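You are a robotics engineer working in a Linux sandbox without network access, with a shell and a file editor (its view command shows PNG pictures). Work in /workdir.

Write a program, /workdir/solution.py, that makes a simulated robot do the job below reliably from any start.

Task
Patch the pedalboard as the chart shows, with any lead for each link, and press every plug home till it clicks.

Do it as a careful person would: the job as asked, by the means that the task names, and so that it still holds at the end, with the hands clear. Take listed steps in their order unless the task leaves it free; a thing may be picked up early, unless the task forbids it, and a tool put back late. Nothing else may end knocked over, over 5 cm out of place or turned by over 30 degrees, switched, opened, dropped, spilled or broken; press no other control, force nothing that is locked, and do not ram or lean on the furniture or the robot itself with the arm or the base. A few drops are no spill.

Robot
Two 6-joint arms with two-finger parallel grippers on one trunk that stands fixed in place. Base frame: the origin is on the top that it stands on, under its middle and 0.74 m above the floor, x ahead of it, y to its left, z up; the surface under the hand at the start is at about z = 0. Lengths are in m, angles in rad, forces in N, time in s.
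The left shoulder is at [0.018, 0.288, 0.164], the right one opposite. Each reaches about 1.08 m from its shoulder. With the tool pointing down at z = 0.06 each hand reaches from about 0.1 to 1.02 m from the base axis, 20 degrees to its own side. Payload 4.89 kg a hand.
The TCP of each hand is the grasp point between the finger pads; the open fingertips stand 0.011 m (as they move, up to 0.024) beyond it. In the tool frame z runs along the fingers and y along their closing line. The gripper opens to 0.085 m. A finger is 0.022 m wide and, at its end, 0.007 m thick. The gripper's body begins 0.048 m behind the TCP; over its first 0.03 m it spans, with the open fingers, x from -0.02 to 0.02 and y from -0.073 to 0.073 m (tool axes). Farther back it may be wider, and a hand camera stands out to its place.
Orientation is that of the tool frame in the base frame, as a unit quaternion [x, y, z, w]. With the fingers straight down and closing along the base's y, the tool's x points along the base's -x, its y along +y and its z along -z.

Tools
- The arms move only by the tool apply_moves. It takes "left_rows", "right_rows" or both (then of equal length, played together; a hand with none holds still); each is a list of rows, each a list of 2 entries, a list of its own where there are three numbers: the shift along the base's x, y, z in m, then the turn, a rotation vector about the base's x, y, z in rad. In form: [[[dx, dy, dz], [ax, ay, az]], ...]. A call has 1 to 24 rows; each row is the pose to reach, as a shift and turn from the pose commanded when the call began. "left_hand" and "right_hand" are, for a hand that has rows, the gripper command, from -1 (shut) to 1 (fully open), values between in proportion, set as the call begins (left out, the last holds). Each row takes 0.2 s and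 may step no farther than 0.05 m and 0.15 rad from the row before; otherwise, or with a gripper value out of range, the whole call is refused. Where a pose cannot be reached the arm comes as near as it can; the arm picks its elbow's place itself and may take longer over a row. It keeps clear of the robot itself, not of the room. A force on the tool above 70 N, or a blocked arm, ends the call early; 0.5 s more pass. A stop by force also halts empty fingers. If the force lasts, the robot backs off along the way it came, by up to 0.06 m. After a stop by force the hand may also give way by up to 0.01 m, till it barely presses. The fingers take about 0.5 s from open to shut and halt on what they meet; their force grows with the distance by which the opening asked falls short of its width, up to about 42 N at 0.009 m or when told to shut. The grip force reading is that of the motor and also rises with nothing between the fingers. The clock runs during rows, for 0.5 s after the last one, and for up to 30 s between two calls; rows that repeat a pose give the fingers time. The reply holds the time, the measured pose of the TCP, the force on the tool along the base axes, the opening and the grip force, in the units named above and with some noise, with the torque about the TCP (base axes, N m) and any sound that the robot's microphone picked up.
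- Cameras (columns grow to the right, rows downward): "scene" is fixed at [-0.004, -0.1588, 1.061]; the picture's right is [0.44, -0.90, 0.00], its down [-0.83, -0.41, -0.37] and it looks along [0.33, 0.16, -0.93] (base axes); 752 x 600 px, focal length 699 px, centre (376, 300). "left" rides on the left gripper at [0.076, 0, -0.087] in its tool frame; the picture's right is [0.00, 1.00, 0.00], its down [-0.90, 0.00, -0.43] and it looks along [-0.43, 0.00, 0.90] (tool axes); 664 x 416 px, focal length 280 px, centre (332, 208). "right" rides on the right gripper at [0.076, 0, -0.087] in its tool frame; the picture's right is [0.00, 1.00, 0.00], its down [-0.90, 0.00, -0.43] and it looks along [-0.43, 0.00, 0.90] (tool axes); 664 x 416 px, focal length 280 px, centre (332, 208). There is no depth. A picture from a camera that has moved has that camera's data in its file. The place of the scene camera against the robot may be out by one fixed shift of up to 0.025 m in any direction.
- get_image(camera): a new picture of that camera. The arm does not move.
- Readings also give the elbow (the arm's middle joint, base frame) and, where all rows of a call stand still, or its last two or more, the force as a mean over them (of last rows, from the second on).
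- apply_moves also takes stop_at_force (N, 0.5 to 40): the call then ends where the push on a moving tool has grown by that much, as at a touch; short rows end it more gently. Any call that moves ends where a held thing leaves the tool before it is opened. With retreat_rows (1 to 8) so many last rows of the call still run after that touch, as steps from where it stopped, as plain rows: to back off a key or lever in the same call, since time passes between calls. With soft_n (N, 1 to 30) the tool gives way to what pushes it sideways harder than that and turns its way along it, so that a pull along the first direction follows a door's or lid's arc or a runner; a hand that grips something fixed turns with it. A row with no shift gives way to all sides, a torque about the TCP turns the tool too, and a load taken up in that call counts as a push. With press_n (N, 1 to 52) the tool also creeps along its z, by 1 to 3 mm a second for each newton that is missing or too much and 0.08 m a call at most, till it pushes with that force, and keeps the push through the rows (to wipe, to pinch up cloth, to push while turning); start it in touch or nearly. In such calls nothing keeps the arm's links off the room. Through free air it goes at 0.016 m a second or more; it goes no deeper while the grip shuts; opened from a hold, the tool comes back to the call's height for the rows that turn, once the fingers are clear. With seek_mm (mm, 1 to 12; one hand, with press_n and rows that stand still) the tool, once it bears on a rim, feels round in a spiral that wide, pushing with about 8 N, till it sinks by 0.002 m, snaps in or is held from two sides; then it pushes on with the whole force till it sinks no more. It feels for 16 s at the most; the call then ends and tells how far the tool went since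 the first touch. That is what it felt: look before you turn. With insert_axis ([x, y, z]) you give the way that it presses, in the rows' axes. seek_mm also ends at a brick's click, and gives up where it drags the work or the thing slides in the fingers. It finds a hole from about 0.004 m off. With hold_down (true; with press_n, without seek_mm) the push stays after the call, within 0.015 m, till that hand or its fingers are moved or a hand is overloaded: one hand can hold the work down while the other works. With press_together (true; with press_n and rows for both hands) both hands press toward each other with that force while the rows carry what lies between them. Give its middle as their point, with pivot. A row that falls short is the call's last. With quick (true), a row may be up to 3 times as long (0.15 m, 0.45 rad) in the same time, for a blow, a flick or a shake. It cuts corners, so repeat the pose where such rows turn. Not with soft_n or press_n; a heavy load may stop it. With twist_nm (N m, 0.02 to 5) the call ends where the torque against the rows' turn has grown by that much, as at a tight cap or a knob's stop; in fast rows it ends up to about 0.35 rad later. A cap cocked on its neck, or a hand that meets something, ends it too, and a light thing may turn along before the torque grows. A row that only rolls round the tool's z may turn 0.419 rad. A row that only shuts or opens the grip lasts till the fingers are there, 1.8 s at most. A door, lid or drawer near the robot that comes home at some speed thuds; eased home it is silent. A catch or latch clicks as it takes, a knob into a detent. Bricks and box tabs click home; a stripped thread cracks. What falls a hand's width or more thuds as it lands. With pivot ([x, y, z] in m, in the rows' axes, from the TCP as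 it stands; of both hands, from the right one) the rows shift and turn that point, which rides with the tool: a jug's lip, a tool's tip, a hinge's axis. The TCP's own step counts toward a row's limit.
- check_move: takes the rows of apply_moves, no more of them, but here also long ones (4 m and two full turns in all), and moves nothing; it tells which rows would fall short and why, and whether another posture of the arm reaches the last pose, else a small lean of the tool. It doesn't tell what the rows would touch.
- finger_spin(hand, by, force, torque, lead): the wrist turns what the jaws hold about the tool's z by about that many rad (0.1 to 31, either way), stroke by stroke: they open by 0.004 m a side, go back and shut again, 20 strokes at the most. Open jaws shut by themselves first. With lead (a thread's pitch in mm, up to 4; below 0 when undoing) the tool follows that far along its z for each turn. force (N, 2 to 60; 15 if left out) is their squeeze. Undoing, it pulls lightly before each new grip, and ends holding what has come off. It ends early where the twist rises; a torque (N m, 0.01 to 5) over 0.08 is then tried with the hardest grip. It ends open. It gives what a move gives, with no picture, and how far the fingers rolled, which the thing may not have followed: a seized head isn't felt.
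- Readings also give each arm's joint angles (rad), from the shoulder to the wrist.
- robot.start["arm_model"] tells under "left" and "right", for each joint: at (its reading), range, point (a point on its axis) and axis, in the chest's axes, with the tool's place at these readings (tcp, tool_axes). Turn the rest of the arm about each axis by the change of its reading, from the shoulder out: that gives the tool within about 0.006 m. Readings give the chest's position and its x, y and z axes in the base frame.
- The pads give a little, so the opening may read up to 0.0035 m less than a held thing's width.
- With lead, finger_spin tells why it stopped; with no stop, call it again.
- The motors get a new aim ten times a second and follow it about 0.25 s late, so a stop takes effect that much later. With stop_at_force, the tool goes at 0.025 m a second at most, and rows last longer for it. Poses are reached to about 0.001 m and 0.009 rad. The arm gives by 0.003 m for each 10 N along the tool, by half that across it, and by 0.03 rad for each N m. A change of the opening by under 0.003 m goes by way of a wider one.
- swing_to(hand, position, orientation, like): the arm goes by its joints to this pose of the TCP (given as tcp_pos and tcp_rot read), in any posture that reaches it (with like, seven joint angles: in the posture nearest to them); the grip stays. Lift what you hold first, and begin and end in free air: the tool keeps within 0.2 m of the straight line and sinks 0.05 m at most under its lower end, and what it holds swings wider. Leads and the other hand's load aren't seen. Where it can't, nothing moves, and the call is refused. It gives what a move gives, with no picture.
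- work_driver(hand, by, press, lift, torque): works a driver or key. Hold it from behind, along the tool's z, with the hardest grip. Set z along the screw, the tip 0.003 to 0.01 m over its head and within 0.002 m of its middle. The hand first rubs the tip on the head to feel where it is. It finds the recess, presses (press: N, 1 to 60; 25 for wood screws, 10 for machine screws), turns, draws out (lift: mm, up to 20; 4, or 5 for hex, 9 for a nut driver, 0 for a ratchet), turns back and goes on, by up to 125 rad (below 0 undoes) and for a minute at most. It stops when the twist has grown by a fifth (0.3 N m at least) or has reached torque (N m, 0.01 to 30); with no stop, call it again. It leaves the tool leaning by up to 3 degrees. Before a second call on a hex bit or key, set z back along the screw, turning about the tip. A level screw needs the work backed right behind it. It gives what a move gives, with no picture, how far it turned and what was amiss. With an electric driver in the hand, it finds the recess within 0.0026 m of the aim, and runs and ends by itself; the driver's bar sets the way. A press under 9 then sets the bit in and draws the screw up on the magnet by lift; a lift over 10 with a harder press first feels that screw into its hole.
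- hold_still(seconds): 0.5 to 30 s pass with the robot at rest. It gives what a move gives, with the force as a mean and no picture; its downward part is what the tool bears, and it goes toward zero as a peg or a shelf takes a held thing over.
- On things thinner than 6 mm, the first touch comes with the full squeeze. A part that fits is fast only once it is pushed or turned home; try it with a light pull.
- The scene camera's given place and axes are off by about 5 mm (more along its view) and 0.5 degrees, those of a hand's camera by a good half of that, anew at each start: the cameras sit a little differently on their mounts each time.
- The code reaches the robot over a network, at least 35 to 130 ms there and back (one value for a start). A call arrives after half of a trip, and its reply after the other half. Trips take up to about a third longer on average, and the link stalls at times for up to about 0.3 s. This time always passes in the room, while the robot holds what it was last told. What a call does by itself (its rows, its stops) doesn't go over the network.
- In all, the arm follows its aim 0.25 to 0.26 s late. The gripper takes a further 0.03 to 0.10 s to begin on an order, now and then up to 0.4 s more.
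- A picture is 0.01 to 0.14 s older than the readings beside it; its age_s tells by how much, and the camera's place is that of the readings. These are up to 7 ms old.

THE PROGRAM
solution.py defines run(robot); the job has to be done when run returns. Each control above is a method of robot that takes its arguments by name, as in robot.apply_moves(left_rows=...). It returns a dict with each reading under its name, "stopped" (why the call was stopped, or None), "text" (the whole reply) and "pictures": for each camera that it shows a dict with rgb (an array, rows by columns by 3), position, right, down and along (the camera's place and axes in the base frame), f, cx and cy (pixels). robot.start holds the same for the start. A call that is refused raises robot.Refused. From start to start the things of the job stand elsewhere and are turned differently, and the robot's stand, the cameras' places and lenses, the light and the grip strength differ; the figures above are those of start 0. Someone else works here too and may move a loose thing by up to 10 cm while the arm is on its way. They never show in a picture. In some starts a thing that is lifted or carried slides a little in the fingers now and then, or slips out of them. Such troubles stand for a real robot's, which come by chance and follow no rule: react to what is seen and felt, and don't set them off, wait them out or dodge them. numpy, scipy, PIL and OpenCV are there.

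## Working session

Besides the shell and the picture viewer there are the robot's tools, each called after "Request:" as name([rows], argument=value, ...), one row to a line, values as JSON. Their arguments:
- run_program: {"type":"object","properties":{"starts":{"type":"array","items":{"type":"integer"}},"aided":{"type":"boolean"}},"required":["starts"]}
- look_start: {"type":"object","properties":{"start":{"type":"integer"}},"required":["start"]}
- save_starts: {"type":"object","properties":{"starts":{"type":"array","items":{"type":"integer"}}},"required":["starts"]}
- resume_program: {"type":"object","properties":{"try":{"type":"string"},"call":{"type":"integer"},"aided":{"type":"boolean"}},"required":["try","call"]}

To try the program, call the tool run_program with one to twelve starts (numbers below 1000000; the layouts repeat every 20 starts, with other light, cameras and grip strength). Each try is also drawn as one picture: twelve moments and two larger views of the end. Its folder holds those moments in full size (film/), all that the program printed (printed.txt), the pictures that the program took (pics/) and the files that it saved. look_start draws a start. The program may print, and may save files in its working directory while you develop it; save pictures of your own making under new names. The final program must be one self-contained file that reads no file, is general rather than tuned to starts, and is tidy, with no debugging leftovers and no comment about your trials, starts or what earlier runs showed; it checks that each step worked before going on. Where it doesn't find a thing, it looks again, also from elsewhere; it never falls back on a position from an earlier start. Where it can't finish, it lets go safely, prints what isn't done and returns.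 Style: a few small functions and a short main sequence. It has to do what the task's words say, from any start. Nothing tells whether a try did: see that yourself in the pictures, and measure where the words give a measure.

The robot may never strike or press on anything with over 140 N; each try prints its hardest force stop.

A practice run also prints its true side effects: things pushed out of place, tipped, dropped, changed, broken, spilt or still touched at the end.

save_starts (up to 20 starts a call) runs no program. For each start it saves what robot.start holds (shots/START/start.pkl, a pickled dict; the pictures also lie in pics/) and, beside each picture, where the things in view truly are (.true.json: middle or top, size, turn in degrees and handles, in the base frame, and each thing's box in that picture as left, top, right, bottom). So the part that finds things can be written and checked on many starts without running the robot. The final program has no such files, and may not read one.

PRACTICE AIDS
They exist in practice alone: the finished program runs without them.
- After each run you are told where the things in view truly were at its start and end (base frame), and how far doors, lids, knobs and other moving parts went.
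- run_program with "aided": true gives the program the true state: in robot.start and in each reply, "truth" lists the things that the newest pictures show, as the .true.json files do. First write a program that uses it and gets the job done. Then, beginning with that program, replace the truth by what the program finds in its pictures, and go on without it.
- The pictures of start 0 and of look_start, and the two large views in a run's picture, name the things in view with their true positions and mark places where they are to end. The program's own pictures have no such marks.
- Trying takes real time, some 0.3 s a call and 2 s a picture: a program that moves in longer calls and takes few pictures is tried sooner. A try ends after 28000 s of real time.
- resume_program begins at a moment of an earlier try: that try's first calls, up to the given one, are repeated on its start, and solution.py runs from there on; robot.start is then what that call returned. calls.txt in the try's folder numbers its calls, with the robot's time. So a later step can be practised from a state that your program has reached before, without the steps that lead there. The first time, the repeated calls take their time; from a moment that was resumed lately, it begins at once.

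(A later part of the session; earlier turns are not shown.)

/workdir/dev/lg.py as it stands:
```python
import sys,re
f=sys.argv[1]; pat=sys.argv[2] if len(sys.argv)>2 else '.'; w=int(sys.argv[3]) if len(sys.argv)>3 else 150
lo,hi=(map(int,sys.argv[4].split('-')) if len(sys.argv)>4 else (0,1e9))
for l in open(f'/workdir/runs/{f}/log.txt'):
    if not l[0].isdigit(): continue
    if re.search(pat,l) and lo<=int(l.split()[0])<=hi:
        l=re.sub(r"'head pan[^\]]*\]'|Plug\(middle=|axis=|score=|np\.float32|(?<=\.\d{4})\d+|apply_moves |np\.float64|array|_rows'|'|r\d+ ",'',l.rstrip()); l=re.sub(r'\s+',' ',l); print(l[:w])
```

```bash
cd /workdir && cat src/d_plug.py src/f_rig.py
```

```text
# ---------------------------------------------------------------- plugs

@dataclass
class Plug:
    middle: np.ndarray  # of the barrel
    axis: np.ndarray  # from the tip toward the cord
    score: float = 0.0

    def at(self, along):
        return self.middle + np.multiply.outer(along, self.axis)


class Sampler:
    """Reads a picture on many supposed plugs at once, at places in mm: along, across and toward the camera."""

    def __init__(self, view, middles, axes):
        across = unit(np.cross(axes, middles - view.place))
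        self.view, self.middles, self.frames = view, middles, np.stack([axes, across, np.cross(axes, across)], 1)

    def at(self, places):
        return self.view.colours(self.middles[:, None] + places / 1000 @ self.frames)

    def __call__(self, along, across):
        return self.at(grid(np.atleast_1d(along), np.atleast_1d(across), [0])).reshape(-1, np.size(along), np.size(across), 3)


def unlike(a, b):
    return np.linalg.norm(a - b, axis=-1)


def plug_score(view, middles, axes):
    """How much the picture shows a smooth barrel between a black boot and a thin shaft, from 0 to 1."""
    read = Sampler(view, middles, axes)
    barrel, boot, shaft = [-8, -3, 2, 7, 12], [19, 22, 25], [-22, -28, -34, -40]
    core = read(barrel, [-3, 0, 3])
    rough = unlike(core, core.mean(1, keepdims=True)).mean((1, 2)) + 0.3 * unlike(core[:, :, 1], core.mean(2)).mean(1)
    sides = np.maximum(unlike(read(barrel, [-5, 5]), read(barrel, [-9, 9])),
                       unlike(read(barrel, [-4, 4]), read(barrel, [-7.5, 7.5]))).mean(1).min(1)
    black = read(boot, 0).mean(-1)[..., 0]
    beside = (read(boot, [-7.5, 7.5]).mean(-1).min(2) - black).mean(1)
    ends = read([13, 31], 0).max(-1)[..., 0] - read([19, 25], 0).max(-1)[..., 0]
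    thin = unlike(read(shaft, [-1, 1]), read(shaft, [-4.5, 4.5])).mean(1).min(1)
    metal = unlike(read([-12, -14, -16, -19, -23], 0), core[:, :, 1:2].mean(1, keepdims=True)).max((1, 2))
    around = read([-52, -38, -31, -24, 22, 28], [-8, 8]).reshape(len(middles), -1, 3)
    busy = unlike(around, np.median(around, 1, keepdims=True)).mean(1)
    return (softly(sides, 0.1) * softly(beside, 0.25) * softly(ends, 0.25).prod(1) * softly(thin, 0.06) * softly(metal, 0.1)
            / (1 + (rough / 0.12) ** 2) / (1 + (busy / 0.6) ** 2)) ** 0.5


def lying_plugs(view, centre, half_x, half_y, height=0.007):
    """The plugs that lie level at this height in a patch of the picture, the clearest first."""
    step = 0.0015
    points = level_patch(np.r_[centre[:2], height], half_x, half_y, step)
    spots = dark_spots(view, points, step, 0.002, 0.0095).astype(np.float32)
    peaks = (spots == cv2.dilate(spots, np.ones((7, 7)))) & (spots > 0.3)
    plugs = []

    def score(p):
        return plug_score(view, np.c_[p[:, :2], np.full(len(p), height)], heading(p[:, 2]))

    for boot in points[peaks][np.argsort(-spots[peaks])[:50]]:
        yaw, back = grid(span(180, 6), [0.019, 0.022, 0.025]).T
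        guesses = np.c_[(boot - back[:, None] * heading(yaw))[:, :2], yaw]
        scores = score(guesses)
        if scores.max() > 0.25:
            p, top = climb(score, guesses[scores.argmax()], [0.001, 0.001, 3], 3)
            plugs.append(Plug(np.r_[p[:2], height], heading(p[2]), top))
    return distinct([plug for plug in plugs if view.shows(plug.at(np.array([-0.04, 0.03]))).all()])


def distinct(plugs):
    """The best of the plugs found at each place, the clearest first."""
    kept = []
    for plug in sorted(plugs, key=lambda plug: -plug.score):
        if all(unlike(plug.at(along), other.at(along)) > 0.012 for other in kept for along in (0.0, 0.022)):
            kept.append(plug)
    return kept


def flanks(alongs, radii):
    """Points (along, across, toward) on both sides of a round part, each with the way across its edge."""
    return [(a, side * r, 0, 0, side, 0) for a, r in np.broadcast(alongs, radii) for side in (1, -1)]


def rim(along, radius, acrosses):
    return [(along, b, np.sqrt(radius ** 2 - b ** 2), -1, 0, 0) for b in acrosses]


SHAFT_OUTLINE = np.array(flanks(np.arange(-42, -21, 3), 3.17) + rim(-46, 1.2, [-1.2, -0.4, 0.4, 1.2])
                         + rim(-16, 6.8, [-5.5, -4.8, 4.8, 5.5]) + flanks([-14.5, -12.5], 7))
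WHOLE_OUTLINE = np.array([*SHAFT_OUTLINE, *flanks(np.arange(-10, 15, 2), 6.8), *flanks([19, 22, 25], [4.1, 3.7, 3.3]),
                          *rim(16, 4.5, [-3, -1, 1, 3]), *rim(27.7, 2.2, [-1, 1]), *rim(-11, 7, [-3, 0, 3])])


def outline_score(view, middles, axes, outline, reach):
    """How much the colour changes across the outline, within `reach` mm to each side; from 0 to 1."""
    read = Sampler(view, middles, axes)
    inner, outer = (np.exp(read.at(outline[:, :3] + side * reach * outline[:, 3:])) for side in (-1, 1))
    return softly(unlike(inner, outer), 30).mean(1)


def hanging_score(view, middles, axes):
    """How much the picture shows a smooth barrel under a black boot, whatever is behind them."""
    read = Sampler(view, middles, axes)
    barrel = [-9, -5, -1, 3, 7]
    core = read(barrel, [-4, 0, 4])
    rough = unlike(core, core.mean(1, keepdims=True)).mean((1, 2)) + 0.3 * unlike(core[:, :, 1], core.mean(2)).mean(1)
    sides = unlike(read(barrel, [-5, 5]), read(barrel, [-9, 9])).mean(1).min(1)
    black = read([17, 20, 24], 0).max(-1).max((1, 2))
    beside = read([20, 23, 26], [-7, 7]).max(-1).mean(1).min(1) - black
    ends = np.c_[core.max(-1).mean((1, 2)), read(31, 0).max((1, 2, 3))] - black[:, None]
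    return (softly(sides, 0.1) * softly(beside, 0.3) * softly(ends, 0.3).prod(1) / (1 + (rough / 0.15) ** 2)) ** 0.5


def hanging_plug(view, near, reach):
    """The plug that hangs tip down within reach of a point, or None. A kinked cord may tilt it by 40 degrees."""
    sight = unit(near - view.place)
    across = unit(np.cross(UP, sight))
    level = np.array([across, np.cross(across, UP)])
    frame = np.array([across, np.cross(sight, across)])

    def plugs(p):
        """From rows of: the boot's place across and up as seen at the near point, extra distance as a share, and two tilts."""
        boots = view.place + (near + 0.02 * UP + p[:, :2] @ frame - view.place) * (1 + p[:, 2:3])
        axes = unit(UP + p[:, 3:] @ level)
        return boots - 0.02 * axes, axes

    def rough(p):
        return hanging_score(view, *plugs(p))

    def fine(p, width):
        return outline_score(view, *plugs(p), WHOLE_OUTLINE, width) - 0.05 * p[:, 4] ** 2

    places = grid(span(reach, 0.002), span(reach, 0.003), [0.0], [0.0], [0.0])
    boots = Sampler(view, *plugs(places))([19, 22], 0).max((1, 2, 3))
    places = places[(boots < np.percentile(boots, 35)) & view.shows(plugs(places)[0] + 0.025 * UP)]
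    found = []
    for away in (0.0, -0.6):
        guesses = (places[:, None] + grid([0], [0], [-0.25, 0, 0.25], span(0.8, 0.16), [away])).reshape(-1, 5)
        scores = np.concatenate([rough(part) for part in np.array_split(guesses, 10)])
        for p in guesses[np.argsort(-scores)[:4]]:
            p = np.r_[climb(lambda p: rough(np.c_[p, np.full(len(p), away)]), p[:4], [0.001, 0.001, 0.06, 0.06], 2)[0], away]
            for width in (1.5, 0.7):
                p, edges = climb(lambda p: fine(p, width), p, np.array([0.0005, 0.0007, 0.025, 0.025, 0.08]) * width, 2)
            if abs(p[2]) < 0.45:
                found.append(Plug(*[part[0] for part in plugs(p[None])], np.sqrt(max(edges, 0) * rough(p[None])[0])))
    return max([plug for plug in found if plug.score > 0.45], key=lambda plug: plug.score, default=None)


def shaft_score(view, middles, axes):
    """How much the picture shows a shaft and the barrel's shoulder, dark against a bright wall."""
    read = Sampler(view, middles, axes)
    shaft = read([-42, -36, -30, -24], [-5.5, 0, 5.5]).mean(-1)
    beside = (shaft[:, :, ::2].min(2) - shaft[:, :, 1]).min(1)
    tip = read([-49, -43], 0).mean(-1)[..., 0]
    shoulder = read([-19.5, -14], [-5.2, 5.2]).mean(-1)
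    return softly(beside, 0.1) * softly(tip[:, 0] - tip[:, 1], 0.1) * (0.5 + softly(shoulder[:, 0] - shoulder[:, 1], 0.1).mean(1) / 2)


def plugs_in_view(view):
    """The plugs on the table round the middle of a picture taken from above."""
    along = view.axes[2]
    return lying_plugs(view, view.place - along * view.place[2] / along[2], 0.28, 0.36)


def agreed(sightings):
    """From the plugs seen in each of several pictures, the likely ones, scored by their two best pictures."""
    plugs = []
    for plug in itertools.chain(*sightings):
        scores = sorted(max([other.score for other in seen if unlike(other.middle, plug.middle) < 0.014 and other.axis @ plug.axis > 0.9], default=0)
                        for seen in sightings)
        if plug.score == scores[-1] > 0.4:
            plugs.append(Plug(plug.middle, plug.axis, plug.score + 0.3 * scores[-2]))
    return distinct(plugs)
# ---------------------------------------------------------------- the robot

STILL = [[0, 0, 0], [0, 0, 0]]


@dataclass
class Pose:
    """A place of the TCP; the tool points down, leaning by `lean` toward the heading `yaw` (degrees)."""
    place: np.ndarray
    yaw: float = 0.0
    lean: float = 0.0

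    @property
    def turn(self):
        return Rotation.from_euler("yz", [-self.lean, self.yaw], degrees=True) * DOWN

    def moved(self, shift):
        return Pose(self.place + shift, self.yaw, self.lean)


def blend(a, b, share):
    return Pose(a.place + (b.place - a.place) * share, a.yaw + (b.yaw - a.yaw) * share, a.lean + (b.lean - a.lean) * share)


def sided(hand, x, y, z, yaw=0.0, lean=0.0):
    """A pose of the left hand, mirrored for the right one."""
    return Pose(np.array([x, SIDE[hand] * y, z]), SIDE[hand] * yaw, lean)


def openings(hands, gap):
    return {hand + "_hand": gap / OPEN * 2 - 1 for hand in hands}


class Rig:
    """The robot's calls, with the poses last commanded and the cameras' mounts."""

    def __init__(self, robot):
        self.robot = robot
        self.reading = robot.start
        self.mounts = {hand: np.zeros(6) for hand in HANDS}
        self.pose, self.turn, self.grips = {}, {}, {}
        self.clicks = 0
        for hand in HANDS:
            self.resync(hand)

    def apply(self, **orders):
        self.reading = self.robot.apply_moves(**orders)
        self.clicks += "snap" in self.reading["text"]

    def measured(self, hand):
        return np.array(self.reading[hand + "_tcp_pos"]), Rotation.from_quat(self.reading[hand + "_tcp_rot"])

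    def gap(self, hand):
        return self.reading[hand + "_finger_gap"]

    def holds(self, hand):
        """Whether the shut fingers are kept apart by a barrel."""
        return 0.009 < self.gap(hand) < 0.019

    def resync(self, hand):
        place, self.turn[hand] = self.measured(hand)
        _, across, along = self.turn[hand].as_matrix().T
        last = self.pose[hand].yaw if hand in self.pose else 0.0
        yaw = last + wrap(bearing(across) - 90 - last)
        self.pose[hand] = Pose(place, yaw, np.degrees(np.arctan2(along @ heading(yaw), -along[2])))

    def look(self, hand):
        return View(hand, self.robot.get_image(camera=hand)["pictures"][hand], self.mounts[hand])

    def rows(self, hand, poses):
        place, back = self.pose[hand].place, self.turn[hand].inv()
        return [[(pose.place - place).tolist(), (pose.turn * back).as_rotvec().tolist()] for pose in poses]

    def reaches(self, ways):
        """Whether the hands named can go through their lists of poses."""
        reply = self.robot.check_move(**{hand + "_rows": self.rows(hand, poses) for hand, poses in ways.items()})
        return not any("fall short" in key for key in reply)

    def steps(self, hand, goal, pace):
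        start = self.pose[hand]
        turn = np.hypot(goal.yaw - start.yaw, goal.lean - start.lean)
        return int(max(unlike(goal.place, start.place) / pace, turn / 7.5)) + 1

    def move(self, goals, pace=0.045, calm=False, **options):
        """Move hands straight to their goals, `pace` a row at most. A calm move leaves a hanging lead at rest.

        Tells whether the move ran to its end without a stop.
        """
        count = max(self.steps(hand, goal, pace) for hand, goal in goals.items())
        speeds = np.convolve(np.ones(count), SWAY_FILTER if calm else [1.0])
        if len(speeds) > 24 or count > 20:
            half = {hand: blend(self.pose[hand], goal, 0.5) for hand, goal in goals.items()}
            return self.move(half, pace, calm, **options) and self.move(goals, pace, calm, **options)
        shares = np.cumsum(speeds) / speeds.sum()
        rows = {hand + "_rows": self.rows(hand, [blend(self.pose[hand], goal, s) for s in shares])
                for hand, goal in goals.items()}
        self.apply(**rows, **options)
        stopped = bool(self.reading["stopped"])
        for hand, goal in goals.items():
            place, turn = self.measured(hand)
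            self.pose[hand], self.turn[hand] = goal, goal.turn
            if stopped or unlike(place, goal.place) > 0.003 or (turn * goal.turn.inv()).magnitude() > 0.03:
                self.resync(hand)
        return not stopped

    def go(self, goals, pace=0.045, calm=False, gap=None):
        """A move through free air, which has to arrive; the hands may open to `gap` on the way."""
        starts = {hand: self.pose[hand] for hand in goals}
        if not self.move(goals, pace, calm, **({} if gap is None else openings(goals, gap))):
            why = self.reading["stopped"]
            self.move(starts, pace, calm)
            raise Trouble("a move was %s" % why)
        for hand, goal in goals.items():
            now = self.pose[hand]
            if unlike(now.place, goal.place) > 0.012 or abs(now.yaw - goal.yaw) + abs(now.lean - goal.lean) > 6:
                raise Trouble("the %s hand fell short of its goal" % hand)

    def grip(self, hands, gap, rows=3):
        """Set the opening of these hands; 0 is the hardest grip."""
        self.apply(**openings(hands, gap), **{hand + "_rows": [STILL] * rows for hand in hands})

    def wait(self, seconds):
        self.reading = self.robot.hold_still(seconds=seconds)


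def both(*where):
    return {hand: sided(hand, *where) for hand in HANDS}
```

```bash
cd /workdir && cat src/g_survey.py src/h_skills.py src/i_pick.py
```

```text
# ---------------------------------------------------------------- looking round

LOOKOUTS = np.array([(0.42, 0.38, 0.38, 0, -15), (0.33, 0.16, 0.40, 0, 10), (0.22, 0.16, 0.36, 0, -20)])
ELSEWHERE = np.array([(0, 0, 0, 0, 0), (-0.03, 0.04, 0.04, -15, 5), (-0.01, -0.02, -0.02, 15, -5)])


@dataclass
class Bench:
    board: Board
    chart: np.ndarray  # x, y and yaw of the middle of its foot
    links: list
    made: list = field(default_factory=list)  # the links whose plugs have clicked
    tried: list = field(default_factory=list)  # where plugs have been reached for

    @property
    def filled(self):
        return [socket for link in self.made for socket in link]

    def before_chart(self, points):
        """How far points lie before the chart's sloping face; beside the chart, there is a little more room."""
        offset = points - np.r_[self.chart[:2], 0]
        ahead, left = offset @ heading(self.chart[2]), offset @ heading(self.chart[2] + 90)
        return 0.554 * offset[..., 2] - ahead + 0.12 * (abs(left) > 0.22)


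def look_from(rig, goals):
    rig.go(goals, gap=OPEN)
    return [rig.look(hand) for hand in goals]


def survey(rig, shift):
    """Pictures of the whole table from above."""
    return [view for where in LOOKOUTS + shift for view in look_from(rig, both(*where))]


def close_views(rig, board):
    """Pictures of the sockets from several sides, which tell how the cameras sit on their mounts."""
    views = []
    for yaw, lean, ahead, height in [(0, 0, 0.02, 0.17), (-55, 0, 0.01, 0.1), (0, 25, -0.01, 0.1), (55, 0, 0.01, 0.1), (0, -12, 0.02, 0.16)]:
        views += look_from(rig, {hand: Pose(board.at(ahead, SIDE[hand] * 0.135) + height * UP, board.yaw + SIDE[hand] * yaw, lean)
                                 for hand in HANDS})
    return views


def study(rig):
    """Find the board, read the chart, and learn how the cameras sit."""
    for shift in ELSEWHERE:
        rise(rig, 0.42)
        views = survey(rig, shift)
        board = find_board(views[2:])
        if board is None:
            continue
        views += close_views(rig, board)
        rough = fit_board(views, board, 0.009)
        fine = rough and fit_board(views, rough[0], 0.004)
        if fine:
            board, rig.mounts = fine
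            chart = read_chart(views[2:4], pedal_colours(views, board))
            if chart:
                return Bench(board, *chart)
    raise Trouble("the board or its chart could not be made out")


def follow_board(rig, bench):
    """Look whether the board has been moved, by its empty sockets."""
    rise(rig, 0.38)
    board = find_board(survey(rig, ELSEWHERE[0])[2:], np.delete(SOCKET_ROW, bench.filled))
    DEBUG['log']('board', board, bench.board)
    if board and unlike(board.sockets, bench.board.sockets).max() > 0.006:
        bench.board = board


def loose_plugs(rig, bench, shift):
    """The plugs that lie on the table, the easiest to take first."""
    rise(rig, 0.38)
    plugs = [plug for plug in agreed([plugs_in_view(view) for view in survey(rig, shift)]) if lies_free(bench, plug)]
    sure = [plug for plug in plugs if plug.score > 0.62 or any(side_by_side(plug, other) for other in plugs)]
    return sorted(sure if sure and not shift.any() else plugs, key=lambda plug: -ease(bench, plug, sure))


def lies_free(bench, plug):
    """Whether a plug lies on the open part of the table: beside the board, and before the chart."""
    return bench.board.distance(plug.middle) > 0.02 and bench.before_chart(plug.middle) > 0.02 and abs(plug.middle[1]) < 0.62


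def side_by_side(plug, other):
    """Whether these lie as the two ends of a folded lead do."""
    return 0.025 < unlike(plug.middle, other.middle) < 0.065 and plug.axis @ other.axis > 0.95


def hooks(plug, other):
    """Whether the other plug lies in the loop of this one's cord, which would drag it along when lifted."""
    offsets = other.at(np.array([-TIP, 0.0])) - plug.middle
    along, across = offsets @ plug.axis, np.cross(offsets, plug.axis) @ UP
    return np.any((0.04 < along) & (along < 0.21) & (abs(across) < 0.065))


def ease(bench, plug, others):
    tries = sum(unlike(place, plug.middle) < 0.015 for place in bench.tried)
    covered = any(hooks(plug, other) for other in others)
    crowded = any(0 < unlike(plug.middle, other.middle) < 0.036 for other in others)
    room = min(bench.board.distance(plug.middle), 0.08)
    return min(plug.score, 0.62) + 5 * room - 0.2 * abs(plug.middle[1]) - 0.3 * tries - 0.6 * covered - 0.25 * crowded


def rise(rig, height):
    """Raise the hands that are lower than this, straight up."""
    goals = {hand: pose.moved((height - pose.place[2]) * UP) for hand, pose in rig.pose.items() if pose.place[2] < height - 0.02}
    if goals:
        rig.go(goals)


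# ---------------------------------------------------------------- how a hand holds a plug

@dataclass
class Grip:
    """How a hand holds a plug: its barrel's middle in the tool frame, and the lean at which it points straight down."""
    offset: np.ndarray
    lean: float
    trusted: bool = True

    def pose(self, middle, yaw, tilt=0.0):
        """The pose that puts the plug there, its cord end tipped forward by `tilt`."""
        pose = Pose(np.array(middle, float), yaw, self.lean - tilt)
        return pose.moved(-pose.turn.apply(self.offset))

    def plug(self, place, turn):
        a = np.radians(self.lean)
        return Plug(place + turn.apply(self.offset), turn.apply([-np.sin(a), 0, -np.cos(a)]))

    def serves(self):
        """Whether the barrel lies well within the pads, and the hand would stay clear of the board with the plug home."""
        ahead, _, height = self.pose((TIP - SHAFT) * UP, 0).place
        return self.trusted and 5 < self.lean < 52 and -0.017 < ahead < 0.002 and 0.003 < height - fingertip_drop(self.lean) < 0.015


def fingertip_drop(lean):
    """How far the shut fingers reach below the TCP."""
    return 0.024 * np.cos(np.radians(lean)) + 0.011 * abs(np.sin(np.radians(lean)))


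def upright_grip(lean=CATCH_LEAN):
    """The grip with the barrel in the middle of the pads."""
    return Grip(np.array([0.0035, 0, 0.0192]), lean)


def table_grip(lean):
    """The grip on a lying plug that keeps the fingertips just off the table."""
    return Grip(UP * (fingertip_drop(lean) - 0.005) / np.cos(np.radians(lean)), lean + 90, False)


def fit_grip(sights):
    """How a hand holds its plug, from (picture, the hand's place, its turn), the side view first; or None."""
    def plugs(p, place, turn):
        """From rows of the tip's place in the tool frame and the grip's lean."""
        lean = np.radians(p[:, 3])
        axes = np.c_[-np.sin(lean), np.zeros(len(p)), -np.cos(lean)]
        return place + turn.apply(p[:, :3] + TIP * axes), turn.apply(axes)

    def edges(p, width):
        return np.array([outline_score(view, *plugs(p, *pose), SHAFT_OUTLINE, width) for view, *pose in sights])

    def refined(p):
        for width in (2, 1.2, 0.7):
            p, score = climb(lambda p: edges(p, width).mean(0), p, np.array([0.0004, 0.0004, 0.0004, 1]) * width, 2)
        return score, p

    x, z, lean = grid(span(0.02, 0.0015), 0.018 + span(0.024, 0.0015), CATCH_LEAN + span(40, 4)).T
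    guesses = np.c_[x + TIP * np.sin(np.radians(lean)), 0 * x, z + TIP * np.cos(np.radians(lean)), lean]
    guesses = best(guesses, shaft_score(sights[0][0], *plugs(guesses, *sights[0][1:])), 300)
    _, p = max(map(refined, best(guesses, edges(guesses, 2).mean(0), 4)), key=lambda fit: fit[0])
    DEBUG['log']('edges', edges(p[None], 0.7).ravel())
    if edges(p[None], 0.7).min() < 0.6:
        return None
    return Grip(plugs(p[None], np.zeros(3), Rotation.identity())[0][0], p[3])


# ---------------------------------------------------------------- lifting a lead off the table

CAMERA_SHAPE = grid([0.1], [-0.025, 0.025], [-0.075])
HAND_SHAPE = np.vstack([grid([-x, x], [-y, 0, y], [z]) for x, y, z in
                        [(0.011, 0.026, 0.02), (0.014, 0.042, -0.015), (0.02, 0.06, -0.048), (0.04, 0.065, -0.08)]] + [CAMERA_SHAPE])


def rest_pose(hand):
    return sided(hand, 0.36, 0.3, 0.45, -30, 0)


def swing(rig, hand, angles):
    """Turn an arm about its base through these angles, outward, to clear or cover the table beside that base."""
    for angle in angles:
        rig.go({hand: sided(hand, *(BASE + 0.4 * heading(angle))[:2], 0.5, angle)})


def swing_back(rig, hand):
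    out = bearing(rig.pose[hand].place * [1, SIDE[hand], 1] - BASE)
    if out > 50:
        swing(rig, hand, [angle for angle in (100, 60, 15) if angle < out - 5])
        rig.go({hand: rest_pose(hand)})


def fits(bench, pose, shape=HAND_SHAPE):
    """Whether a half-open hand, or this part of it, has room there beside the board and the chart."""
    points = pose.place + pose.turn.apply(shape)
    return np.all((bench.board.distance(points) > 0.003) | (points[:, 2] > 0.08)) and np.all(bench.before_chart(points) > 0.02)


def clears_shoulder(hand, grip, pose):
    """Whether a held plug's tip can rise from there past the base and the shoulder of its own arm."""
    mirror = np.array([1, SIDE[hand], 0])
    tip = grip.plug(pose.place, pose.turn).at(-TIP) * mirror - BASE
    wrist = (pose.place - 0.26 * pose.turn.apply(UP)) * mirror - BASE
    shoulder = SHOULDER * heading(bearing(wrist) - np.degrees(np.arccos(min(SHOULDER / np.linalg.norm(wrist), 1))))
    return min(np.linalg.norm(tip), unlike(tip, shoulder)) > 0.1


@dataclass
class Way:
    """The poses by which a hand comes down to a lying plug, and by which it lifts it."""
    grip: Grip
    down: list  # from high above to just over the plug
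    grasp: Pose
    top: Pose


def pick_way(rig, bench, hand, plug):
    """A way for this hand to take a lying plug and lift its lead, or None."""
    facing = bearing(plug.middle * [1, SIDE[hand], 1] - BASE) * SIDE[hand]
    yaw = facing + wrap(bearing(plug.axis) - facing)
    for along, skew, lean in itertools.product((0, 0.009), (0, 15, -15), (-15, -30, 0, -40)):
        grip = table_grip(lean)
        grasp = grip.pose(plug.at(along), yaw + skew, 90)
        outs = [grasp.moved(ahead * heading(grasp.yaw) + 0.045 * UP) for ahead in (0, 0.03, 0.06, 0.09)]
        out = next((pose for pose in outs if clears_shoulder(hand, grip, pose)), None)
        if out is None or not fits(bench, grasp) or not fits(bench, out):
            continue
        low, hover = grasp.moved(0.025 * UP), out.moved(0.075 * UP)
        near = [hover, out, low, grasp, grasp.moved(-0.006 * plug.axis)]
        if not rig.reaches({hand: [Pose(rig.pose[hand].place, grasp.yaw, lean), *near]}):
            continue
        for share, height in [(0.0, 0.58), (0.2, 0.58), (0.4, 0.58), (0.6, 0.58), (0.6, 0.5)]:
            top = blend(hover, hang_pose(hand, grip), share)
            top.place[2] = height
            above = Pose(np.r_[top.place[:2], 0.38], grasp.yaw, lean)
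            if rig.reaches({hand: [above, *near, low, out, hover.moved(-0.012 * plug.axis), blend(hover, top, 0.5), top]}):
                return Way(grip, [above, hover, out, low], grasp, top)
    return None


def choose_plug(rig, bench, plugs):
    """A hand, a plug and a way to it. An arm can't reach close to its base; there it makes room for the other."""
    rig.go({hand: rest_pose(hand) for hand in HANDS}, gap=AJAR)
    sides = {hand: [plug for plug in plugs if SIDE[hand] * plug.middle[1] > 0] for hand in HANDS}
    for plug in plugs:
        hand = "left" if plug.middle[1] > 0 else "right"
        way = pick_way(rig, bench, hand, plug)
        if way:
            return hand, plug, way
    for side in filter(sides.get, HANDS):
        hand = OTHER[side]
        swing(rig, side, (15, 60, 100, 140))
        rig.go({hand: sided(hand, 0.33, 0.0, 0.42)})
        for plug in sides[side]:
            way = pick_way(rig, bench, hand, plug)
            if way:
                return hand, plug, way
        rig.go({hand: rest_pose(hand)})
        swing_back(rig, side)
    return None


def approach(rig, bench, hand, plug, way):
    """Hover over a lying plug and look again, following it if it has been moved. Gives the way on from there."""
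    for _ in range(3):
        for pose in way.down[:2]:
            rig.go({hand: pose})
        found = [seen for seen in lying_plugs(rig.look(hand), plug.middle, 0.15, 0.15) if seen.score > 0.42 and lies_free(bench, seen)]
        DEBUG['log']('hover', plug, found)
        if not found:
            break
        expected, plug = plug, min(found, key=lambda seen: unlike(seen.middle, plug.middle))
        shift = unlike(plug.at(-TIP), expected.at(-TIP)) + unlike(plug.middle, expected.middle)
        way = pick_way(rig, bench, hand, plug) or (way if shift < 0.012 else None)
        if way is None:
            break
        if shift < 0.04:
            return way
    raise Trouble("the plug is not where it was seen, or not in reach")


def take_plug(rig, hand, way):
    """Grip a lying plug and lift its lead by it."""
    for pose in way.down[2:]:
        rig.go({hand: pose})
    rig.resync(hand)
    if rig.move({hand: way.grasp}, pace=0.005, stop_at_force=10) or rig.pose[hand].place[2] < way.grasp.place[2] + 0.003:
        rig.grip([hand], 0, 4)
    if rig.holds(hand):
        rig.grips[hand] = way.grip
    else:
        rig.grip([hand], AJAR)
    for pose in way.down[:0:-1]:
        rig.go({hand: pose})
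    if hand not in rig.grips:
        raise Trouble("the fingers missed the plug")
    rig.go({hand: way.top}, calm=True)


def pick_up(rig, bench):
    for shift in ELSEWHERE:
        plugs = loose_plugs(rig, bench, shift)
        DEBUG['log']('loose', *['%s %d %.2f' % (p.middle[:2].round(3), bearing(p.axis), p.score) for p in plugs])
        choice = choose_plug(rig, bench, plugs)
        if choice:
            hand, plug, way = choice
            bench.tried.append(plug.middle)
            return take_plug(rig, hand, approach(rig, bench, hand, plug, way))
    raise Trouble("no loose plug is in sight and in reach")
```

```bash
cd /workdir && cat src/j_hang.py src/k_plug.py src/m_job.py
```

```text
# ---------------------------------------------------------------- passing a lead from hand to hand

def facing_lead(hand, grip, back, height, tilt=0.0):
    """The pose that holds a plug `back` short of where leads hang, facing that place."""
    yaw = -SIDE[hand] * INWARD
    return grip.pose(HANG_AT - back * heading(yaw) + height * UP, yaw, tilt)


def hang_pose(hand, grip):
    """The pose from which the lead's other plug hangs at about HANG_AT."""
    tilt = np.clip(45, grip.lean + 5, grip.lean + 15)
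    return facing_lead(hand, grip, 0.073, 0.265 + 0.0008 * tilt, tilt)


def forward_tilt(plug, yaw):
    """How far a plug's cord end is tipped toward this heading, in degrees."""
    return np.degrees(np.arctan2(plug.axis @ heading(yaw), plug.axis[2]))


def find_hanging(rig, hand):
    """The hanging plug as it will come to rest: between its places in two pictures half a sway apart."""
    for back, height in [(0.08, 0.02), (0.1, 0.05), (0.07, 0.0)]:
        rig.go({hand: facing_lead(hand, upright_grip(), back, height)}, gap=OPEN)
        views = [rig.look(hand)]
        time.sleep(0.5)
        views.append(rig.look(hand))
        plugs = [hanging_plug(view, HANG_AT, 0.065) for view in views]
        DEBUG['log']('far', *plugs)
        if all(plugs) and abs(plugs[0].middle[2] - plugs[1].middle[2]) < 0.02:
            return Plug((plugs[0].middle + plugs[1].middle) / 2, unit(plugs[0].axis + plugs[1].axis))
    raise Trouble("no plug hangs from the lead")


def close_in(rig, hand):
    """Bring the open fingers round the barrel of the plug that hangs between them. Gives the grip that this makes."""
    for _ in range(6):
        pose = rig.pose[hand]
        wanted = upright_grip().plug(pose.place, pose.turn).middle
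        plug = hanging_plug(rig.look(hand), wanted, 0.04)
        if plug is None:
            raise Trouble("the hanging plug is not between the fingers")
        left, tilt = heading(pose.yaw + 90), forward_tilt(plug, pose.yaw)
        ahead, aside, up = np.array([heading(pose.yaw), left, UP]) @ (plug.middle - wanted)
        DEBUG['log']('lean %.1f %.1f %.1f' % (ahead * 1e3, aside * 1e3, up * 1e3), pose.lean, tilt, plug)
        if -0.004 < ahead < 0.006 and abs(aside) < 0.022 and abs(up) < 0.004:
            return upright_grip(pose.lean + tilt)
        lean = pose.lean
        if ahead > 0.004:  # the cord leans on the gripper's body, and less so with more lean
            lean = min(lean + ahead / 0.00185, 42 - min(tilt, 0), 65)
        rig.go({hand: upright_grip(lean).pose(plug.middle - left * aside * (abs(aside) < 0.022), pose.yaw)}, pace=0.003)
        rig.wait(0.6)
    raise Trouble("the hanging plug does not come to rest in the fingers")


def catch(rig, hand):
    """Take the plug that hangs from the other hand. The hand goes a little past it, so that its body stills the cord."""
    holder = OTHER[hand]
    hang = hang_pose(holder, rig.grips[holder])
    if unlike(rig.pose[holder].place, hang.place) > 0.015:
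        rig.go({holder: hang}, calm=True)
    swing_back(rig, hand)
    plug, yaw = find_hanging(rig, hand), -SIDE[hand] * INWARD
    aim = upright_grip(np.clip(CATCH_LEAN - 10 - forward_tilt(plug, yaw), CATCH_LEAN, 58))
    rig.go({hand: aim.pose(plug.middle - 0.04 * heading(yaw), yaw)})
    rig.go({hand: aim.pose(plug.middle + 0.01 * heading(yaw), yaw)}, pace=0.008)
    rig.wait(1.0)
    grip = close_in(rig, hand)
    rig.grip([hand], 0, 4)
    if not rig.holds(hand):
        raise Trouble("the fingers missed the hanging plug")
    rig.grips[hand] = grip


def hold_level(rig):
    """Hold the two plugs side by side, with the cord slack between them."""
    rig.go({hand: facing_lead(hand, grip, 0.1, 0.16, grip.lean - 28) for hand, grip in rig.grips.items()})


def let_hang(rig, hand):
    """Lower this hand's plug till it hangs from the other hand, and let it go."""
    grip, holder = rig.grips[hand], OTHER[hand]
    hold_level(rig)
    rig.go({hand: facing_lead(hand, grip, 0.0, 0.01, min(15, grip.lean - 40)), holder: hang_pose(holder, rig.grips[holder])})
    del rig.grips[hand]
    rig.grip([hand], OPEN)


def showing_poses(hand, grip, height, yaw):
    """Poses in which the other hand's camera sees this hand's plug from the side, against the wall."""
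    middle = np.array([0.38, SIDE[hand] * 0.02, height])
    sight = SIDE[hand] * (90 - yaw)
    camera = Pose(middle - 0.02 * UP - 0.19 * heading(sight), sight - SIDE[hand] * 28, 58)
    return {hand: grip.pose(middle, -SIDE[hand] * yaw), OTHER[hand]: camera.moved(-camera.turn.apply(CAMERA_AT))}


def measure_grips(rig):
    """Measure how each hand holds its plug, with the other hand's camera and its own."""
    hold_level(rig)
    for height, yaw in [(0.48, 45), (0.53, 38)]:
        sights = {hand: [] for hand in HANDS}
        for hand in HANDS:
            watcher = OTHER[hand]
            rig.go(showing_poses(hand, rig.grips[hand], height, yaw))
            view = rig.look(watcher)
            sights[hand].insert(0, (view, *rig.measured(hand)))
            sights[watcher].append((view, *rig.measured(watcher)))
        grips = {hand: fit_grip(sights[hand]) for hand in HANDS}
        DEBUG['log']('grips', grips)
        if all(grips.values()):
            break
    for hand, grip in grips.items():
        rig.grips[hand] = grip or replace(rig.grips[hand], trusted=False)
    if not all(grip.serves() for grip in rig.grips.values()):
        raise Trouble("a plug sits badly in the fingers")


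# ---------------------------------------------------------------- plugging in

@dataclass
class Aim:
    """The socket for a hand's plug, and the hand's grip and heading there."""
    socket: np.ndarray
    grip: Grip
    yaw: float

    def over(self, height):
        """The pose that holds the plug upright with its tip this high over the socket."""
        return self.grip.pose(self.socket + (TIP + height) * UP, self.yaw)


def drawn_back(pose):
    return pose.moved(-0.06 * pose.turn.apply(UP))


def clears_neighbours(bench, pose):
    """Whether shut fingers there stay clear of the plugs that are in."""
    offsets = bench.board.sockets[bench.filled] - pose.place
    ahead, left = offsets @ heading(pose.yaw), offsets @ heading(pose.yaw + 90)
    return not np.any((-0.028 < ahead) & (ahead < 0.031) & (abs(left) < 0.026))


def choose_aims(rig, bench, link):
    """Headings at which both hands reach their sockets: a little inward, or outward where a hand's own base is near."""
    pairs = [pair for pair in itertools.product(range(-60, 76, 15), repeat=2) if 0 <= sum(pair) <= 60]
    for inward in sorted(pairs, key=lambda pair: np.linalg.norm(np.array(pair) - 16) + 0.3 * abs(sum(pair) - 32)):
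        aims = {hand: Aim(bench.board.sockets[socket], rig.grips[hand], bench.board.yaw - SIDE[hand] * angle)
                for hand, socket, angle in zip(HANDS, sorted(link), inward)}
        ways = {}
        for hand, aim in aims.items():
            home = aim.over(-SHAFT)
            if fits(bench, home, CAMERA_SHAPE) and clears_neighbours(bench, home):
                ways[hand] = [aim.over(0.2), aim.over(0.03), home.moved(-0.012 * UP), drawn_back(home), drawn_back(home).moved(0.22 * UP)]
        if len(ways) == 2 and rig.reaches(ways):
            DEBUG['log']('inward', inward)
            return aims
    max(rig.grips.values(), key=lambda grip: grip.lean).trusted = False
    raise Trouble("the sockets are out of reach with these grips")


def sweep_in(rig, bench, aims):
    """Bring the plugs over their sockets from the robot's side, which lays the cords there over toward the chart."""
    ahead = heading(bench.board.yaw)

    def ways(backs):
        return {hand: [aim.over(height).moved(shift * ahead) for height, shift in [(0.2, -back), (0.025, -back), (0.025, 0.06), (0.03, 0)]]
                for (hand, aim), back in zip(aims.items(), backs)}

    choices = sorted(itertools.product((0.05, 0.025, 0), repeat=2), key=sum, reverse=True)
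    backs = next((backs for backs in choices if rig.reaches(ways(backs))), (0, 0))
    DEBUG['log']('backs', backs)
    for poses in zip(*ways(backs).values()):
        rig.go(dict(zip(aims, poses)), pace=0.03)


def check_sockets(rig, aims):
    """Aim at the sockets as the hands' cameras show them now."""
    holes = {hand: find_hole(rig.look(hand), aim.socket, 0.008) for hand, aim in aims.items()}
    DEBUG['log']('holes', *[None if hole is None else ((hole - aims[hand].socket)[:2] * 1000).round(1) for hand, hole in holes.items()])
    if all(hole is None for hole in holes.values()):
        raise Trouble("the sockets are not where they were")
    for hand, hole in holes.items():
        if hole is not None:
            aims[hand].socket = hole


def depth_in(rig, hand, aim):
    """How far the tip of the plug in this hand is below its socket's mouth."""
    return aim.socket[2] - aim.grip.plug(*rig.measured(hand)).at(-TIP)[2]


def enter(rig, hand, aim):
    """Guide a plug's tip into its socket, feeling round for it if it meets the rim."""
    if not rig.holds(hand):
        raise Trouble("a plug has slipped out of the fingers")
    rig.go({hand: aim.over(0.004)}, pace=0.01)
    rig.resync(hand)
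    rig.go({hand: aim.over(0.003)})
    rig.move({hand: aim.over(-0.012)}, pace=0.003, stop_at_force=8)
    DEBUG['log']('depth', depth_in(rig, hand, aim))
    if depth_in(rig, hand, aim) < 0.006:
        rig.apply(**{hand + "_rows": [STILL] * 3}, press_n=10, seek_mm=5, insert_axis=[0, 0, -1])
        rig.resync(hand)
        DEBUG['log']('sought depth', depth_in(rig, hand, aim))
    if depth_in(rig, hand, aim) < 0.006:
        raise Trouble("a plug did not enter its socket")


def press(rig, hand, aim, force):
    """Push a plug down with this force; then ease off, so that the arm doesn't spring down when the fingers open."""
    travel = max(SHAFT - depth_in(rig, hand, aim), 0) + force / ARM_STIFFNESS
    rig.move({hand: rig.pose[hand].moved(-travel * UP)}, pace=0.004, stop_at_force=force)
    DEBUG['log']('home depth', depth_in(rig, hand, aim), rig.clicks)
    push = rig.reading[hand + "_ft_force"][2]
    rig.move({hand: rig.pose[hand].moved(max(push - 3, 0) / ARM_STIFFNESS * UP)})
    rig.resync(hand)


def shake_free(rig, hand, aim, turn):
    """Half lift a plug and turn it in its socket, to free a cord that is caught under it or the fingers."""
    plug = aim.grip.plug(*rig.measured(hand))
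    lifted = plug.middle + max(depth_in(rig, hand, aim) - 0.01, 0) * UP
    rig.move({hand: aim.grip.pose(lifted, aim.yaw + turn)}, pace=0.004, stop_at_force=10)


def press_home(rig, hand, aim):
    """Press a plug till it clicks, and once more, as the click may come before it is seated. Tells whether it clicked."""
    clicks = rig.clicks
    for force, turn in [(28, 0), (36, 0), (36, 10), (40, -10), (40, 0)]:
        if force > 28 and rig.clicks == clicks:
            DEBUG['log']('blocked', rig.look(hand).f)
            shake_free(rig, hand, aim, turn)
        press(rig, hand, aim, force)
        if rig.clicks > clicks:
            press(rig, hand, aim, 22)
            if depth_in(rig, hand, aim) > SHAFT - 0.002:
                break
    return rig.clicks > clicks


def draw_out(rig):
    """Lift both plugs out and back from under any cord, gently in case one is fast. Tells whether they came free."""
    steps = (lambda pose: pose.moved(0.04 * UP), drawn_back, lambda pose: pose.moved(0.08 * UP))
    return all(rig.move({hand: step(rig.pose[hand]) for hand in HANDS}, pace=0.01, stop_at_force=12) for step in steps)


def back_off(rig):
    """Let go of the plugs: open the fingers a little, draw them back along the tool, and rise."""
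    rig.grips.clear()
    rig.grip(HANDS, 0.025)
    rig.move({hand: drawn_back(rig.pose[hand]) for hand in HANDS}, pace=0.015)
    rig.move({hand: rig.pose[hand].moved([-0.02, 0, 0.22]) for hand in HANDS})


def plug_in(rig, bench, link):
    """Put in both plugs and let go. Tells whether both clicked; a plug that has clicked is never pulled out again."""
    aims = choose_aims(rig, bench, link)
    sweep_in(rig, bench, aims)
    check_sockets(rig, aims)
    cords_over = [sum(min(made) < socket < max(made) for made in bench.made) for socket in sorted(link)]
    first, second = HANDS[::-1] if cords_over[1] > cords_over[0] else HANDS
    try:
        enter(rig, first, aims[first])
        enter(rig, second, aims[second])
        if not press_home(rig, first, aims[first]):
            raise Trouble("a plug did not click")
    except Trouble:
        if draw_out(rig):
            raise
        home = False
    else:
        home = press_home(rig, second, aims[second])
    back_off(rig)
    return home


# ---------------------------------------------------------------- the job

def patch(rig, bench, link):
    """Make one link, going on from whatever the hands hold. Tells whether both plugs clicked."""
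    if not rig.grips:
        pick_up(rig, bench)
    for hand in HANDS:
        if hand not in rig.grips:
            catch(rig, hand)
    for hand in HANDS:
        if not rig.grips[hand].serves():
            let_hang(rig, hand)
            catch(rig, hand)
    measure_grips(rig)
    return plug_in(rig, bench, link)


def recover(rig):
    """After a step has failed: see which hands still hold a plug, and bring all up into free air."""
    rig.wait(1.0)
    for hand in HANDS:
        rig.resync(hand)
    rig.grips = {hand: grip for hand, grip in rig.grips.items() if rig.holds(hand)}
    empty = [hand for hand in HANDS if hand not in rig.grips]
    shut = [hand for hand in empty if rig.gap(hand) < 0.02]
    if shut:
        rig.grip(shut, 0.025)
    for hand in empty:
        if rig.grips and unlike(rig.pose[hand].place, HANG_AT) < 0.1:
            rig.go({hand: rig.pose[hand].moved(-0.1 * heading(rig.pose[hand].yaw))}, pace=0.02)
    rise(rig, 0.35)
    for hand in sorted(empty, key=lambda hand: SIDE[hand] * rig.pose[hand].place[1]):
        swing_back(rig, hand)
        rig.go({hand: rest_pose(hand)})


def put_down(rig, bench):
    """Lay a lead that is still held on the table, beside the board."""
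    if len(rig.grips) == 2:
        let_hang(rig, "left")
        rig.go({"left": rig.pose["left"].moved(-0.1 * heading(rig.pose["left"].yaw))})
        rig.go({"left": rest_pose("left")})
    for hand, grip in list(rig.grips.items()):
        y, lean = min(bench.board.middle[1] + SIDE[hand] * 0.31, 0.38), min(grip.lean - 90, 0) * (grip.lean > 45)
        for x, z in [(0.24, 0.55), (0.24, 0.36), (0.33, 0.1)]:
            rig.go({hand: Pose(np.array([x, y, z]), 0, lean)}, calm=True)
        rig.move({hand: rig.pose[hand].moved(-0.07 * UP)}, pace=0.005, stop_at_force=3)
        del rig.grips[hand]
        rig.grip([hand], AJAR)
        rise(rig, 0.38)


def make_link(rig, bench, link):
    """Try a link several times over, now and then starting afresh. Tells whether both plugs clicked."""
    for attempt in range(12):
        try:
            if attempt:
                recover(rig)
            if attempt in (5, 9):
                put_down(rig, bench)
                follow_board(rig, bench)
            return patch(rig, bench, link)
        except Trouble as trouble:
            print("trying again:", trouble)
            DEBUG['log']('TROUBLE', trouble)
    return False


def job(robot):
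    rig = Rig(robot)
    bench = study(rig)
    DEBUG['calib'] = bench.board.middle, bench.board.yaw, rig.mounts
    for link in bench.links:
        if not make_link(rig, bench, link):
            print("not done:", link)
            recover(rig)
            put_down(rig, bench)
            break
        bench.made.append(link)
    rig.go({hand: rest_pose(hand) for hand in HANDS})
```

```bash
cd /workdir && export OMP_NUM_THREADS=1 OPENBLAS_NUM_THREADS=1; python dev/st.py '030_*' | cut -c1-200; cat dev/st.py dev/sub.py dev/l2.sh; ls runs | tail -12
```

```text
030_start149 leans 31/30 35/34 35/39 31/34 23/32 seeks 2 shakes 0 depth 30.1-31.5 20 backs (5,5) (5,5) (5,5) (5,5) (5,5) nohole 0
    9@131:take_plug 7@184:enter 6@464:enter 6@262:enter |
030_start151 leans 36/32 30/35 31/38 25/37 30/33 seeks 1 shakes 0 depth 29.5-31.3 20 backs (5,5) (5,5) (5,5) (5,5) (5,5) nohole 0
    5@113:enter 4@110:enter 3@371:enter 3@368:enter |
030_start152 leans 34/35 27/33 36/31 32/33 31/34 seeks 1 shakes 0 depth 30.3-32.0 20 backs (5,5) (5,5) (5,5) (5,5) (5,5) nohole 0
    6@185:enter 5@96:enter 5@436:enter 5@348:enter |
030_start153 leans 31/38 35/26 33/28 32/31 26/41 seeks 0 shakes 0 depth 30.0-30.8 20 backs (5,5) (5,5) (5,5) (5,5) (5,5) nohole 0
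    5@281:enter 4@449:enter 4@446:enter 4@359:enter |
import re,glob,sys,numpy as np
for d in sorted(glob.glob('/workdir/runs/'+sys.argv[1]),key=lambda d:(d.split('/')[-1][:3],int(d.split('start')[1]))):
    L=[l for l in open(d+'/log.txt').read().split('\n') if l[:1].isdigit()]
    W=[l.split() for l in L]
    tag=lambda t:[w[4:] for w in W if w[3]==t]
    leans=[ '/'.join(str(round(float(x))) for x in re.findall(r'lean=(?:np.float64\()?(-?[\d.]+)',l)) or 'None' for l,w in zip(L,W) if w[3]=='grips']
    force=lambda names,neg=False:sorted([(round(np.linalg.norm(eval(m[1]))),w[0],w[3]) for l,w in zip(L,W) if (w[3] in names)!=neg for m in re.finditer(r'F(\[[^\]]*\])',l)])[::-1]
    dep=[float(w[1]) for w in tag('home')]
    print(d.split('/')[-1],'leans',*leans,'seeks',len(tag('sought')),'shakes',len(tag('shake_free')),'depth %.1f-%.1f'%(min(dep,default=0)*1e3,max(dep,default=0)*1e3),len(dep),'backs',*[''.join(w).replace('0.0','') for w in tag('backs')],'nohole',sum(w.count('None') for w in tag('holes')))
    print('   ',*['%s@%s:%s'%o for o in force(['press'],True)[:4]],'|',*[w[0]+' '+' '.join(w[4:])[:50]+';' for w in W if w[3]=='TROUBLE'])
def sub(f,a,b):
    f='/workdir/src/'+f; s=open(f).read(); assert s.count(a)==1,(f,a,s.count(a)); open(f,'w').write(s.replace(a,b))
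python /workdir/dev/lg.py "$1" "$2" 2000 "$3" | sed -E 's/stopped in row ([0-9]+) \((left|right) hand\): (.{30})[^|]*/STOP\1:\3 /; s/\["?STOP[^|]*//' | cut -c1-${4:-170}
027_start118
028_start113
029_start120
029_start129
029_start130
029_start131
029_start133
029_start134
030_start149
030_start151
030_start152
030_start153
```

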